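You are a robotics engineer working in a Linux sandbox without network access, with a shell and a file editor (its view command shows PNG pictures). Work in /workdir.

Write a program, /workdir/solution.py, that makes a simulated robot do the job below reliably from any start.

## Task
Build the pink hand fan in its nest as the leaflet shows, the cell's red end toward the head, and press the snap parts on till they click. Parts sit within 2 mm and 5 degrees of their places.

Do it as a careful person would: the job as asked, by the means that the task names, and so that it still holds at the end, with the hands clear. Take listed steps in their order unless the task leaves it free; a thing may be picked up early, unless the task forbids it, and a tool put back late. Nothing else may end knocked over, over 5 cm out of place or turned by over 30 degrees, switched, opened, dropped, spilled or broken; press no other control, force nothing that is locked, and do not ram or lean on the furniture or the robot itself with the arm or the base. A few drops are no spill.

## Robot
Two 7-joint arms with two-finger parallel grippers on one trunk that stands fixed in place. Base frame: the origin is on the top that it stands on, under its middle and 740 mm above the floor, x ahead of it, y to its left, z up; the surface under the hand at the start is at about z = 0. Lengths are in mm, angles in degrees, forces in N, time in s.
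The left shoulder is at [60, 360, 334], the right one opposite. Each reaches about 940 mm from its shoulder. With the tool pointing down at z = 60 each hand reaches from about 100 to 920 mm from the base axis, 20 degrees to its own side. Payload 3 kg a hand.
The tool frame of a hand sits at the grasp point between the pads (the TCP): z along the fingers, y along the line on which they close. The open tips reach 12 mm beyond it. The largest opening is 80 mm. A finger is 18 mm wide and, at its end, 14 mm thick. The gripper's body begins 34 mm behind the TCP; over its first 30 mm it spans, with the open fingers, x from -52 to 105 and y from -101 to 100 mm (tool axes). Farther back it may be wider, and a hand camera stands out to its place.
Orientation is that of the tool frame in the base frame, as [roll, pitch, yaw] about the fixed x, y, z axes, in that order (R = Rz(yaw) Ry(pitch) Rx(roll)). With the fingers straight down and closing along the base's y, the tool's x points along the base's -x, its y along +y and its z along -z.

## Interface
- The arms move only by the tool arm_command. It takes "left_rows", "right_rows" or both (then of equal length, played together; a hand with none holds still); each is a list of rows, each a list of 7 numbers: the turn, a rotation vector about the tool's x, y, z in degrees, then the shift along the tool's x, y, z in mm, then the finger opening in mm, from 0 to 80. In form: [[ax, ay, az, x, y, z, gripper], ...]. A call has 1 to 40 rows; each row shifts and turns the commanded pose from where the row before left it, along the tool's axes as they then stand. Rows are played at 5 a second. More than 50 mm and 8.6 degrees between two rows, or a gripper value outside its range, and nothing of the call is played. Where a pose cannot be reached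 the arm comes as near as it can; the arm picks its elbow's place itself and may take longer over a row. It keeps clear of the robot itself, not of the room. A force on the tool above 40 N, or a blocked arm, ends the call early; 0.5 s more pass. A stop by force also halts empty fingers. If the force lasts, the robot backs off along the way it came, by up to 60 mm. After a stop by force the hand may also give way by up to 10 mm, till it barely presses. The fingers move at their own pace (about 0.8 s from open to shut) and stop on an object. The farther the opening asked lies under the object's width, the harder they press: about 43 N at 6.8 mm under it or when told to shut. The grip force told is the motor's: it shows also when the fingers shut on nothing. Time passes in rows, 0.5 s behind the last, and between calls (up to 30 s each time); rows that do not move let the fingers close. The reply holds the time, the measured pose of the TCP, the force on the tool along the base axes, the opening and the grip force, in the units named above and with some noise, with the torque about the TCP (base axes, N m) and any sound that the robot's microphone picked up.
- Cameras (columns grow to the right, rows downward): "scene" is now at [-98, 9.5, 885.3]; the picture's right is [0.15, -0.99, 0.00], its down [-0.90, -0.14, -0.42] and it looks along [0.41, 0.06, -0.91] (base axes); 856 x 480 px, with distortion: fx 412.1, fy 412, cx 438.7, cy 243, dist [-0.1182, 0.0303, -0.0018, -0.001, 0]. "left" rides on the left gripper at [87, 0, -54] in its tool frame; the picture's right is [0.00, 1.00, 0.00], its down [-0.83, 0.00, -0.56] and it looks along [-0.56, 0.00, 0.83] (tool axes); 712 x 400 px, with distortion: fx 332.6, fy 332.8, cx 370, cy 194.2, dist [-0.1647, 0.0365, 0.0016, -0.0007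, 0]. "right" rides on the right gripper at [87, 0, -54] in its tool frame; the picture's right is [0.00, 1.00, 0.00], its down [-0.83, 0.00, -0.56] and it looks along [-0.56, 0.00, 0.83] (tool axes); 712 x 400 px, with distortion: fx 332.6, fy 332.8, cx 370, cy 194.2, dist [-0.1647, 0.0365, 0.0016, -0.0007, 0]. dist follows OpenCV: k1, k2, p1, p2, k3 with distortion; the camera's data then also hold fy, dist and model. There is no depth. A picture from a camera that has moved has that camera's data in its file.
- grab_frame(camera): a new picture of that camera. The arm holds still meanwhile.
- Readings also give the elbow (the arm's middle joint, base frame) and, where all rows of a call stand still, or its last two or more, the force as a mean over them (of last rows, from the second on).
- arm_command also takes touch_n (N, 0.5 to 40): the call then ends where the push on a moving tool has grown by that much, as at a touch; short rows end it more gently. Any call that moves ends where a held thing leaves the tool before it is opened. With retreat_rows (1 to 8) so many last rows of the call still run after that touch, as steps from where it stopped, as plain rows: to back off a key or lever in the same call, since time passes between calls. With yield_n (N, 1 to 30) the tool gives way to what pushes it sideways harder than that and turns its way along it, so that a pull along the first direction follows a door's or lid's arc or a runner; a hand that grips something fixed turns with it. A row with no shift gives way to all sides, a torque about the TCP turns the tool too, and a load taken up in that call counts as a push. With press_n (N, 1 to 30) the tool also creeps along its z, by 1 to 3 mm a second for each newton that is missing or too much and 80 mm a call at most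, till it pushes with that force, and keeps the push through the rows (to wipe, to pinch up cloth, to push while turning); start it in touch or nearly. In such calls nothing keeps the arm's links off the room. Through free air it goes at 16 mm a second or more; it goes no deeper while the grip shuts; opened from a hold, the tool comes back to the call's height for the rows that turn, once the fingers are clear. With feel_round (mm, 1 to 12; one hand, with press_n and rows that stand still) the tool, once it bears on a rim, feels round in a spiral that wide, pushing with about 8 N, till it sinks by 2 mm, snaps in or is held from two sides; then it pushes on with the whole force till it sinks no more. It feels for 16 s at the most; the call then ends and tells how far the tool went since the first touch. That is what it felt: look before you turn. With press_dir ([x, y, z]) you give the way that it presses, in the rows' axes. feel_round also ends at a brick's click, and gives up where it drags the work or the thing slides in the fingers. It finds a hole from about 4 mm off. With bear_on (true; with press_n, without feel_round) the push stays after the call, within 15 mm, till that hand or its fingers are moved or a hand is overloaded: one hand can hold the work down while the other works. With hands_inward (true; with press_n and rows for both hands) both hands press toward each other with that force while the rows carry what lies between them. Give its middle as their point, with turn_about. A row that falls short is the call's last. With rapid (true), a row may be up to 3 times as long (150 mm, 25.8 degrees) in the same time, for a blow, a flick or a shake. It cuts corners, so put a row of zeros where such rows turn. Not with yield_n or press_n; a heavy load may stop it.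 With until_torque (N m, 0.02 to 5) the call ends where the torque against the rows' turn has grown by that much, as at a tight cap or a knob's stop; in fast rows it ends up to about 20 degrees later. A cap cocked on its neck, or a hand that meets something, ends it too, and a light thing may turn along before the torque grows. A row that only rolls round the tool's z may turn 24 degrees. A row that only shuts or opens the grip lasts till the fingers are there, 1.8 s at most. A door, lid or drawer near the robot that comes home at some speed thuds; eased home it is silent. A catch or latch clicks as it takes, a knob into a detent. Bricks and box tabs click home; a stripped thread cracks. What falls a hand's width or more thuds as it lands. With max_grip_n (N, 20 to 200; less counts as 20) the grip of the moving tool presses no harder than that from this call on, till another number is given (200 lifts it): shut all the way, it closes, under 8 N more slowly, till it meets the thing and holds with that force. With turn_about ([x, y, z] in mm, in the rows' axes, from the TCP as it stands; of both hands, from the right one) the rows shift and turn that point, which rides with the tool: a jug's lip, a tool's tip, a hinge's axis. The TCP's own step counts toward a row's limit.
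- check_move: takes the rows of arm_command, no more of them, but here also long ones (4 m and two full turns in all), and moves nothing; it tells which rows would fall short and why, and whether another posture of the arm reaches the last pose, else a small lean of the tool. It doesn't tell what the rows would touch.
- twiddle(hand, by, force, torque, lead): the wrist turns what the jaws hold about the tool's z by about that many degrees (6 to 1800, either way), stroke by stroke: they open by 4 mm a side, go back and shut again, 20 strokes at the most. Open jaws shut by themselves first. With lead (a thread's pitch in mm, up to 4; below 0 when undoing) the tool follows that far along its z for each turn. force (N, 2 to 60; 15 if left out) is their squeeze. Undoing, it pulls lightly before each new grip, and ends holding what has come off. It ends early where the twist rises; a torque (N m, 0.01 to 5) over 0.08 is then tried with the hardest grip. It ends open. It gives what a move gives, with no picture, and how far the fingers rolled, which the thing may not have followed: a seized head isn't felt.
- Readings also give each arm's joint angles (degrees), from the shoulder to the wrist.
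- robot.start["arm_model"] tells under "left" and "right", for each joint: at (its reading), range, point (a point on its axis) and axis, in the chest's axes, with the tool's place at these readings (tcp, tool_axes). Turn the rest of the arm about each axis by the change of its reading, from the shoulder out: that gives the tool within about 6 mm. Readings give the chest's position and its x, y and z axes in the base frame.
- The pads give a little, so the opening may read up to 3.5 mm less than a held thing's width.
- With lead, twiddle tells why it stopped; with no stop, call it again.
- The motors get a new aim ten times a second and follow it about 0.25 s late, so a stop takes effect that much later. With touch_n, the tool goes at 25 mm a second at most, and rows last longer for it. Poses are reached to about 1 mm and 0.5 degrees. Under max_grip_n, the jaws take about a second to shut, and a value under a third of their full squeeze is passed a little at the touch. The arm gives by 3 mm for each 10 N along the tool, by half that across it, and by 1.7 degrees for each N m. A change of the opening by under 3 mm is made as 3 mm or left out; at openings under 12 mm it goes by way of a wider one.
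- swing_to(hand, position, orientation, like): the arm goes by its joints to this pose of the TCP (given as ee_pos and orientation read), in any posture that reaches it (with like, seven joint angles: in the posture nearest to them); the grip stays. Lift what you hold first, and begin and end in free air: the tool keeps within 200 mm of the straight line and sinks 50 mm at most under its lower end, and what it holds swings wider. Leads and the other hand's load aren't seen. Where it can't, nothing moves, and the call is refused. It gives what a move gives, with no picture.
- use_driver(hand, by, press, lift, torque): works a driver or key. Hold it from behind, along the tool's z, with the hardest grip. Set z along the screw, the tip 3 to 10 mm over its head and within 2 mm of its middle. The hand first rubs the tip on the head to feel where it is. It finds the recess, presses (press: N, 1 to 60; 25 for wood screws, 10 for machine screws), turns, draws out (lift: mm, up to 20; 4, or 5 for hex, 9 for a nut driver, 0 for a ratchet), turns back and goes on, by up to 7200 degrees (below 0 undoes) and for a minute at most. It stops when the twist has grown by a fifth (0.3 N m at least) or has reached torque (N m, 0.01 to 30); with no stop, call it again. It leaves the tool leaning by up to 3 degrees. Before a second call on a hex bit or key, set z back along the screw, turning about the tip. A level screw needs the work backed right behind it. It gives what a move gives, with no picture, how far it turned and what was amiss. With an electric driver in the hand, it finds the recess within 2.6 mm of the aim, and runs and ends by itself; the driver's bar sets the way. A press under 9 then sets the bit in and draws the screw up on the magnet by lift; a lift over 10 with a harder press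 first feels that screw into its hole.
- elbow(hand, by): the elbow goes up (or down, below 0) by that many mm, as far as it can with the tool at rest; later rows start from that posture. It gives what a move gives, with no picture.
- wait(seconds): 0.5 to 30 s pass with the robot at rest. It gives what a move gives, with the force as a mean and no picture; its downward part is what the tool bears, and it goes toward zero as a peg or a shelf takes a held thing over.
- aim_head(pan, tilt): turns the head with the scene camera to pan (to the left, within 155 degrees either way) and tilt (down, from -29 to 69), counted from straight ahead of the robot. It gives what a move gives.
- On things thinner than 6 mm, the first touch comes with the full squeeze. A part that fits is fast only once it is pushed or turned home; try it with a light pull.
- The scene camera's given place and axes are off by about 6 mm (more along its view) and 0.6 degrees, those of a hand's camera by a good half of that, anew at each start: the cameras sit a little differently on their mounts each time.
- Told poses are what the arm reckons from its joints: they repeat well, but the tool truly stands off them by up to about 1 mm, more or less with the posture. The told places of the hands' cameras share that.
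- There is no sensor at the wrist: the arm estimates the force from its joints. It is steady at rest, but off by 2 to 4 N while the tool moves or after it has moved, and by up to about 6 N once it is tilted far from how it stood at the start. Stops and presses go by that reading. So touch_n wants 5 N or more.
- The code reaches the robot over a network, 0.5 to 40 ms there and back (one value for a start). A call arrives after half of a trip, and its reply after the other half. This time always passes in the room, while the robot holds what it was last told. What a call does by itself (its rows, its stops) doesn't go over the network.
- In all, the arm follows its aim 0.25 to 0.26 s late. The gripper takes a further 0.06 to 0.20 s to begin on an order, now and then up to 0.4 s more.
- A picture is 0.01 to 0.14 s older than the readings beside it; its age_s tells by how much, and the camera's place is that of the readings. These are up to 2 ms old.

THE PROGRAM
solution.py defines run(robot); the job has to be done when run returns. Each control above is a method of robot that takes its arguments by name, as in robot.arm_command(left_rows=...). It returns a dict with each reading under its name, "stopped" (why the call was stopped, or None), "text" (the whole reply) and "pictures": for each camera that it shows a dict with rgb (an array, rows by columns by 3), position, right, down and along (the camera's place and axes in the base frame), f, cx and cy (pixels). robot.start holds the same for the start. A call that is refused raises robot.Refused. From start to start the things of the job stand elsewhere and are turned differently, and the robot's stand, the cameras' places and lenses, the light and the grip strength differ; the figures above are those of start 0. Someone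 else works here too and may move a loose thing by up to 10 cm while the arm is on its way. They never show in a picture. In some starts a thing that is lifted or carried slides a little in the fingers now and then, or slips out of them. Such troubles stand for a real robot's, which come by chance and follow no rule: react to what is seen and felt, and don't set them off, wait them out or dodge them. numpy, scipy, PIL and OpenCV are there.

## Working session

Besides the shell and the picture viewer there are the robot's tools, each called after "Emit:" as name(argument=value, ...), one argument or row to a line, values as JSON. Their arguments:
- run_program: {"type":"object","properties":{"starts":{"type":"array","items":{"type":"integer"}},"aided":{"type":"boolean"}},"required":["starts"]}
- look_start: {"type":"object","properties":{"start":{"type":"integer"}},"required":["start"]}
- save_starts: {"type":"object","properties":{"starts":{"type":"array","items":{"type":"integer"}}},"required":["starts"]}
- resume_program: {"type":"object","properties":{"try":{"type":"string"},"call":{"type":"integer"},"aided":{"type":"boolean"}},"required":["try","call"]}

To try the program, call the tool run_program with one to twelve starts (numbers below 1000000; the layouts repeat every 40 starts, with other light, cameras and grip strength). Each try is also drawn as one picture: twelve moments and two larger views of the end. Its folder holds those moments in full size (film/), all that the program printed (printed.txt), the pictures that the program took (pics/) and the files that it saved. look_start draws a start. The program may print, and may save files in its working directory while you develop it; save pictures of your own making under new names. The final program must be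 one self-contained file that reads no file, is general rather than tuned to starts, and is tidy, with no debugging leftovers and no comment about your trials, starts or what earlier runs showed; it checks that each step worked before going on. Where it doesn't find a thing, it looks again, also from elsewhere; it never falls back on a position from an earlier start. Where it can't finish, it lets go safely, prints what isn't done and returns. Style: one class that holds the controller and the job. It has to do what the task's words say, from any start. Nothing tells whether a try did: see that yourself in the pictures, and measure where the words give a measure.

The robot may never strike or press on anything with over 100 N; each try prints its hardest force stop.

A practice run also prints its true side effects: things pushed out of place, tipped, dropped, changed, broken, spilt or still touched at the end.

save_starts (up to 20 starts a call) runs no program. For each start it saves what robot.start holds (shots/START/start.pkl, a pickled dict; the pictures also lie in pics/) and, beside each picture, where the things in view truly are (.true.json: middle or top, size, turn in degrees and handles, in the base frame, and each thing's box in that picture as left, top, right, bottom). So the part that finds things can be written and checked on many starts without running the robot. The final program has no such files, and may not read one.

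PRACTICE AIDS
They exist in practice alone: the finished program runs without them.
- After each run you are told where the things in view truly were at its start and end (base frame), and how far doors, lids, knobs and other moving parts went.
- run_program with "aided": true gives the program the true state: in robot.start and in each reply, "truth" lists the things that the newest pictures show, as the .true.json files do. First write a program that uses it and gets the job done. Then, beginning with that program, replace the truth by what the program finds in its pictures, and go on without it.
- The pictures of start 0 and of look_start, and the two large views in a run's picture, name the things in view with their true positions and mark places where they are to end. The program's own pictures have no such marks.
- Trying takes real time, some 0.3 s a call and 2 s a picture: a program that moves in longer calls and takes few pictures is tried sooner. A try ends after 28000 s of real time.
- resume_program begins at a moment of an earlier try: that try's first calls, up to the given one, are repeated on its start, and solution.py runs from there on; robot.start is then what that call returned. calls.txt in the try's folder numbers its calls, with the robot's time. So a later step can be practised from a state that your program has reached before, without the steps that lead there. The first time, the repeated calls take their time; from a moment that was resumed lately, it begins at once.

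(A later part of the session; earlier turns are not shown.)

View /tmp/verify_087.png

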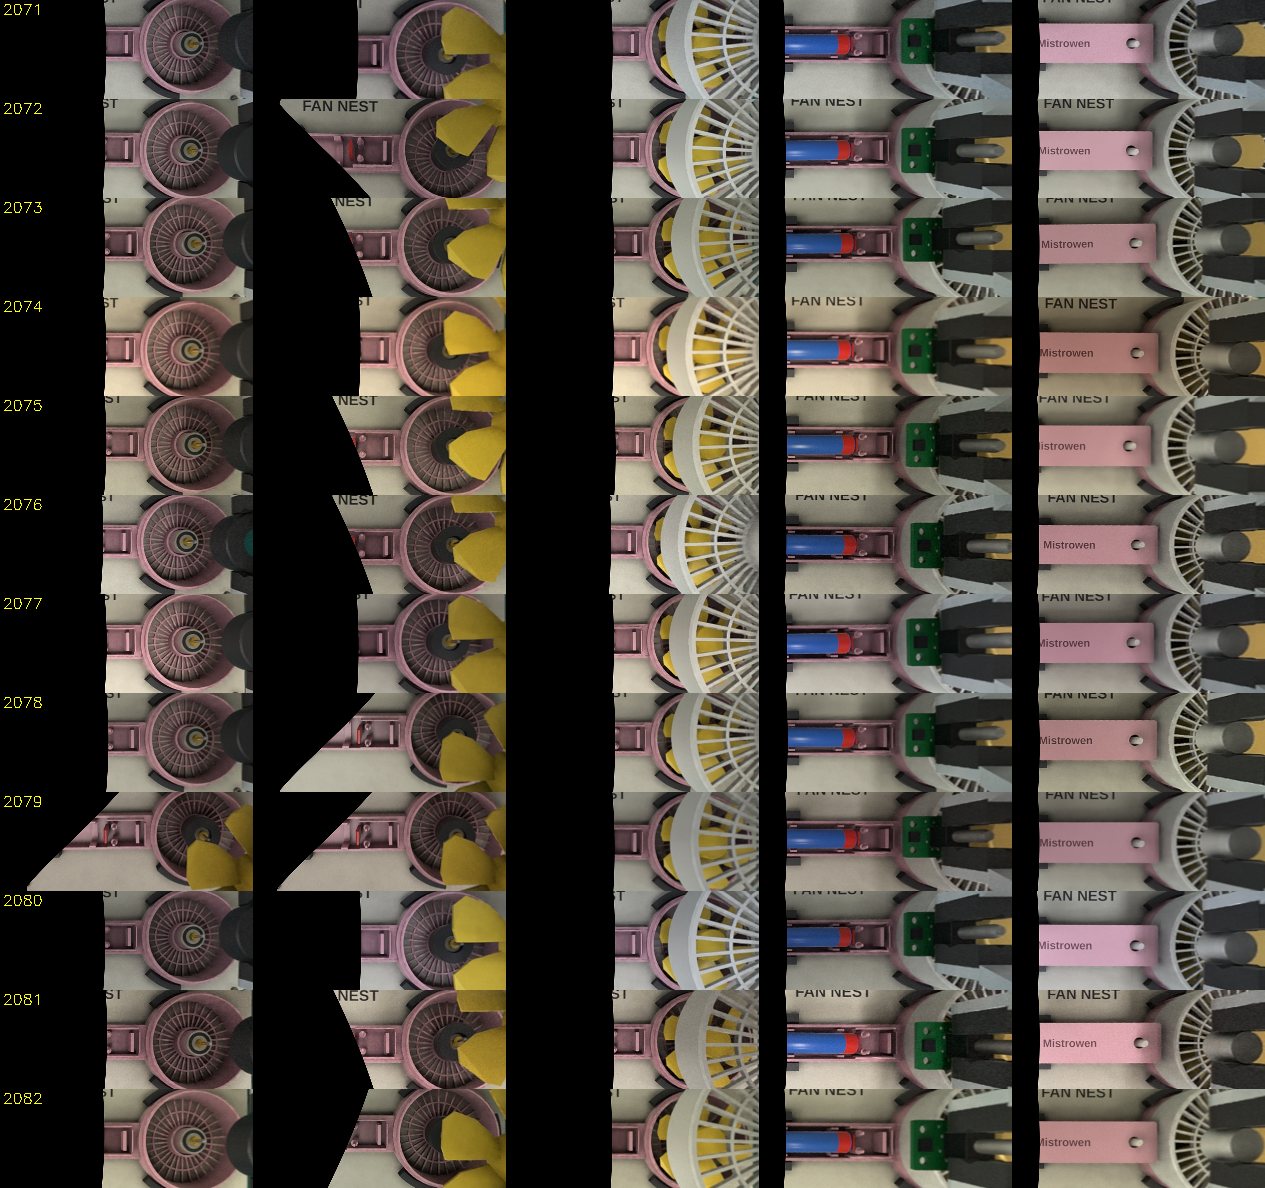

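```bash
cd /workdir; python - <<'E'
import glob,json,cv2,numpy as np
F=[f for f in sorted(glob.glob('runs/086_start2070/pics/*.png')) if 'scene' not in f][-14:-2]
ims=[]
for f in F:
    im=cv2.resize(cv2.imread(f),(534,300)); cv2.putText(im,f.split('/')[-1],(4,18),0,.6,(0,255,255),2); ims.append(im)
cv2.imwrite('/tmp/c2070.png',np.vstack([np.hstack(ims[i:i+3]) for i in range(0,12,3)]))
E
```

```text
(no output)
```

View /tmp/c2070.png

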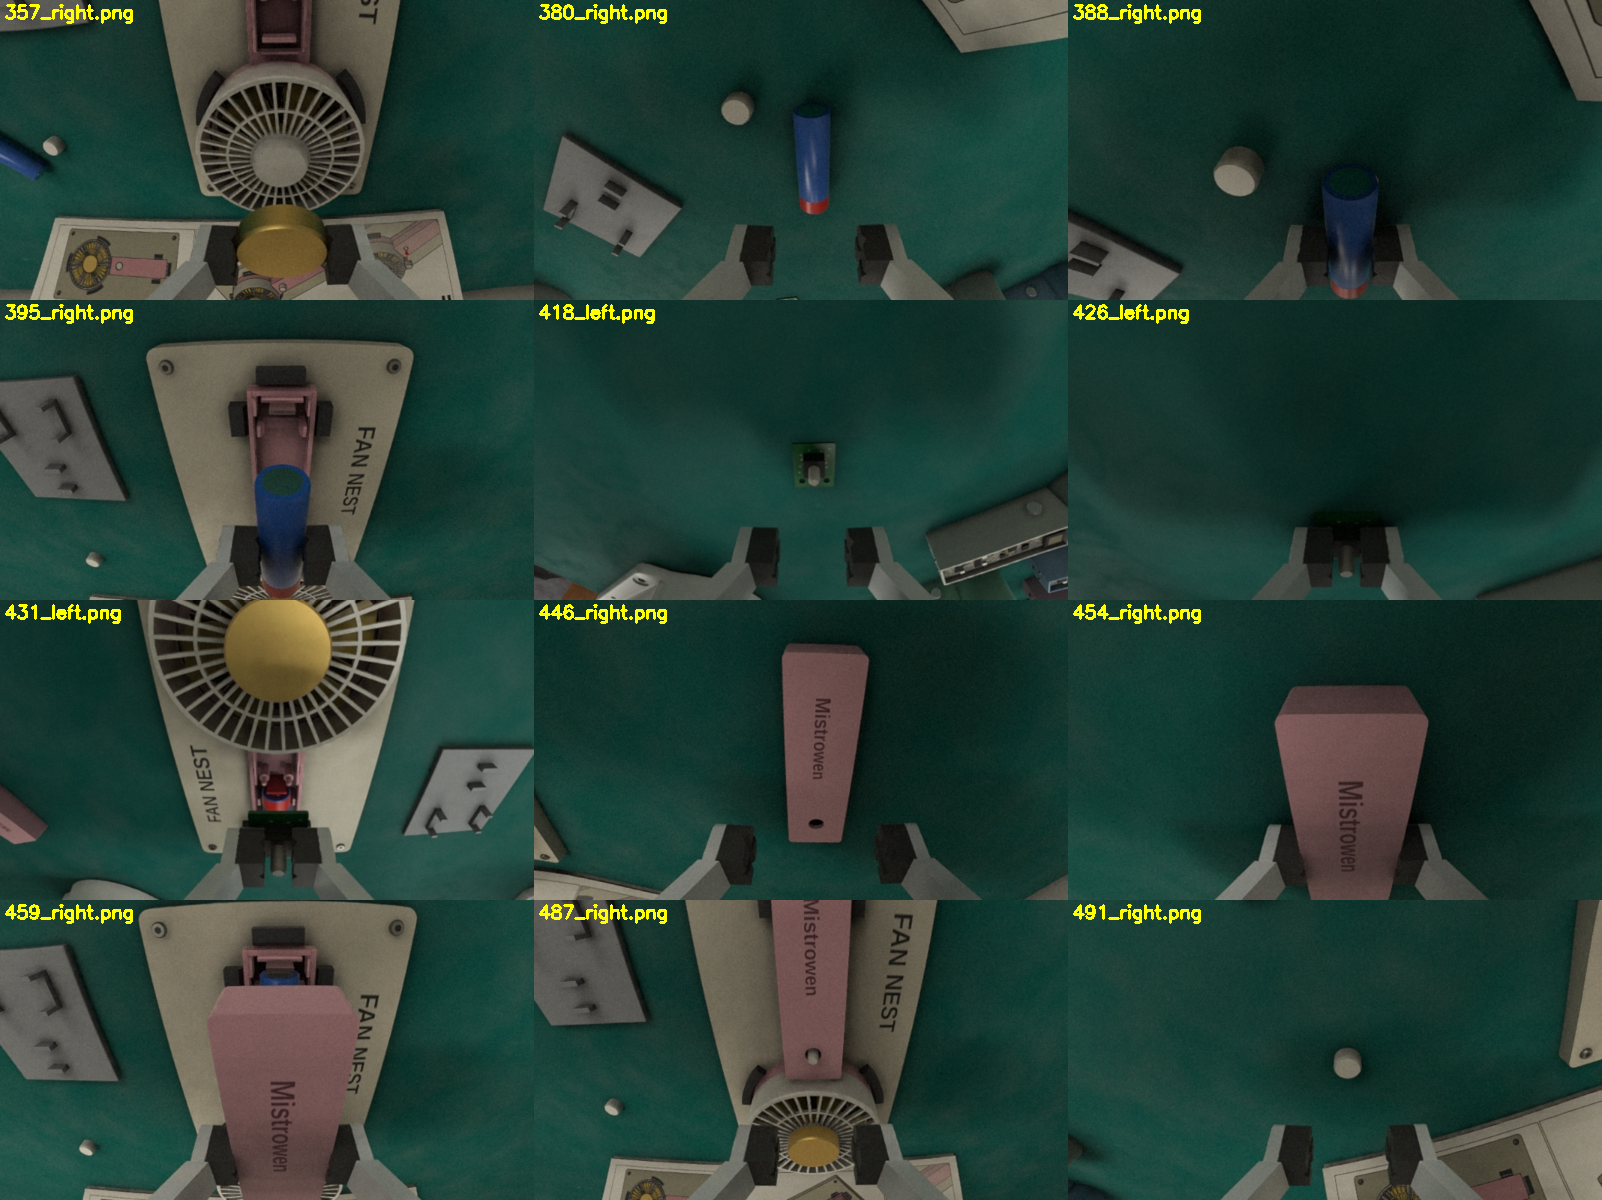

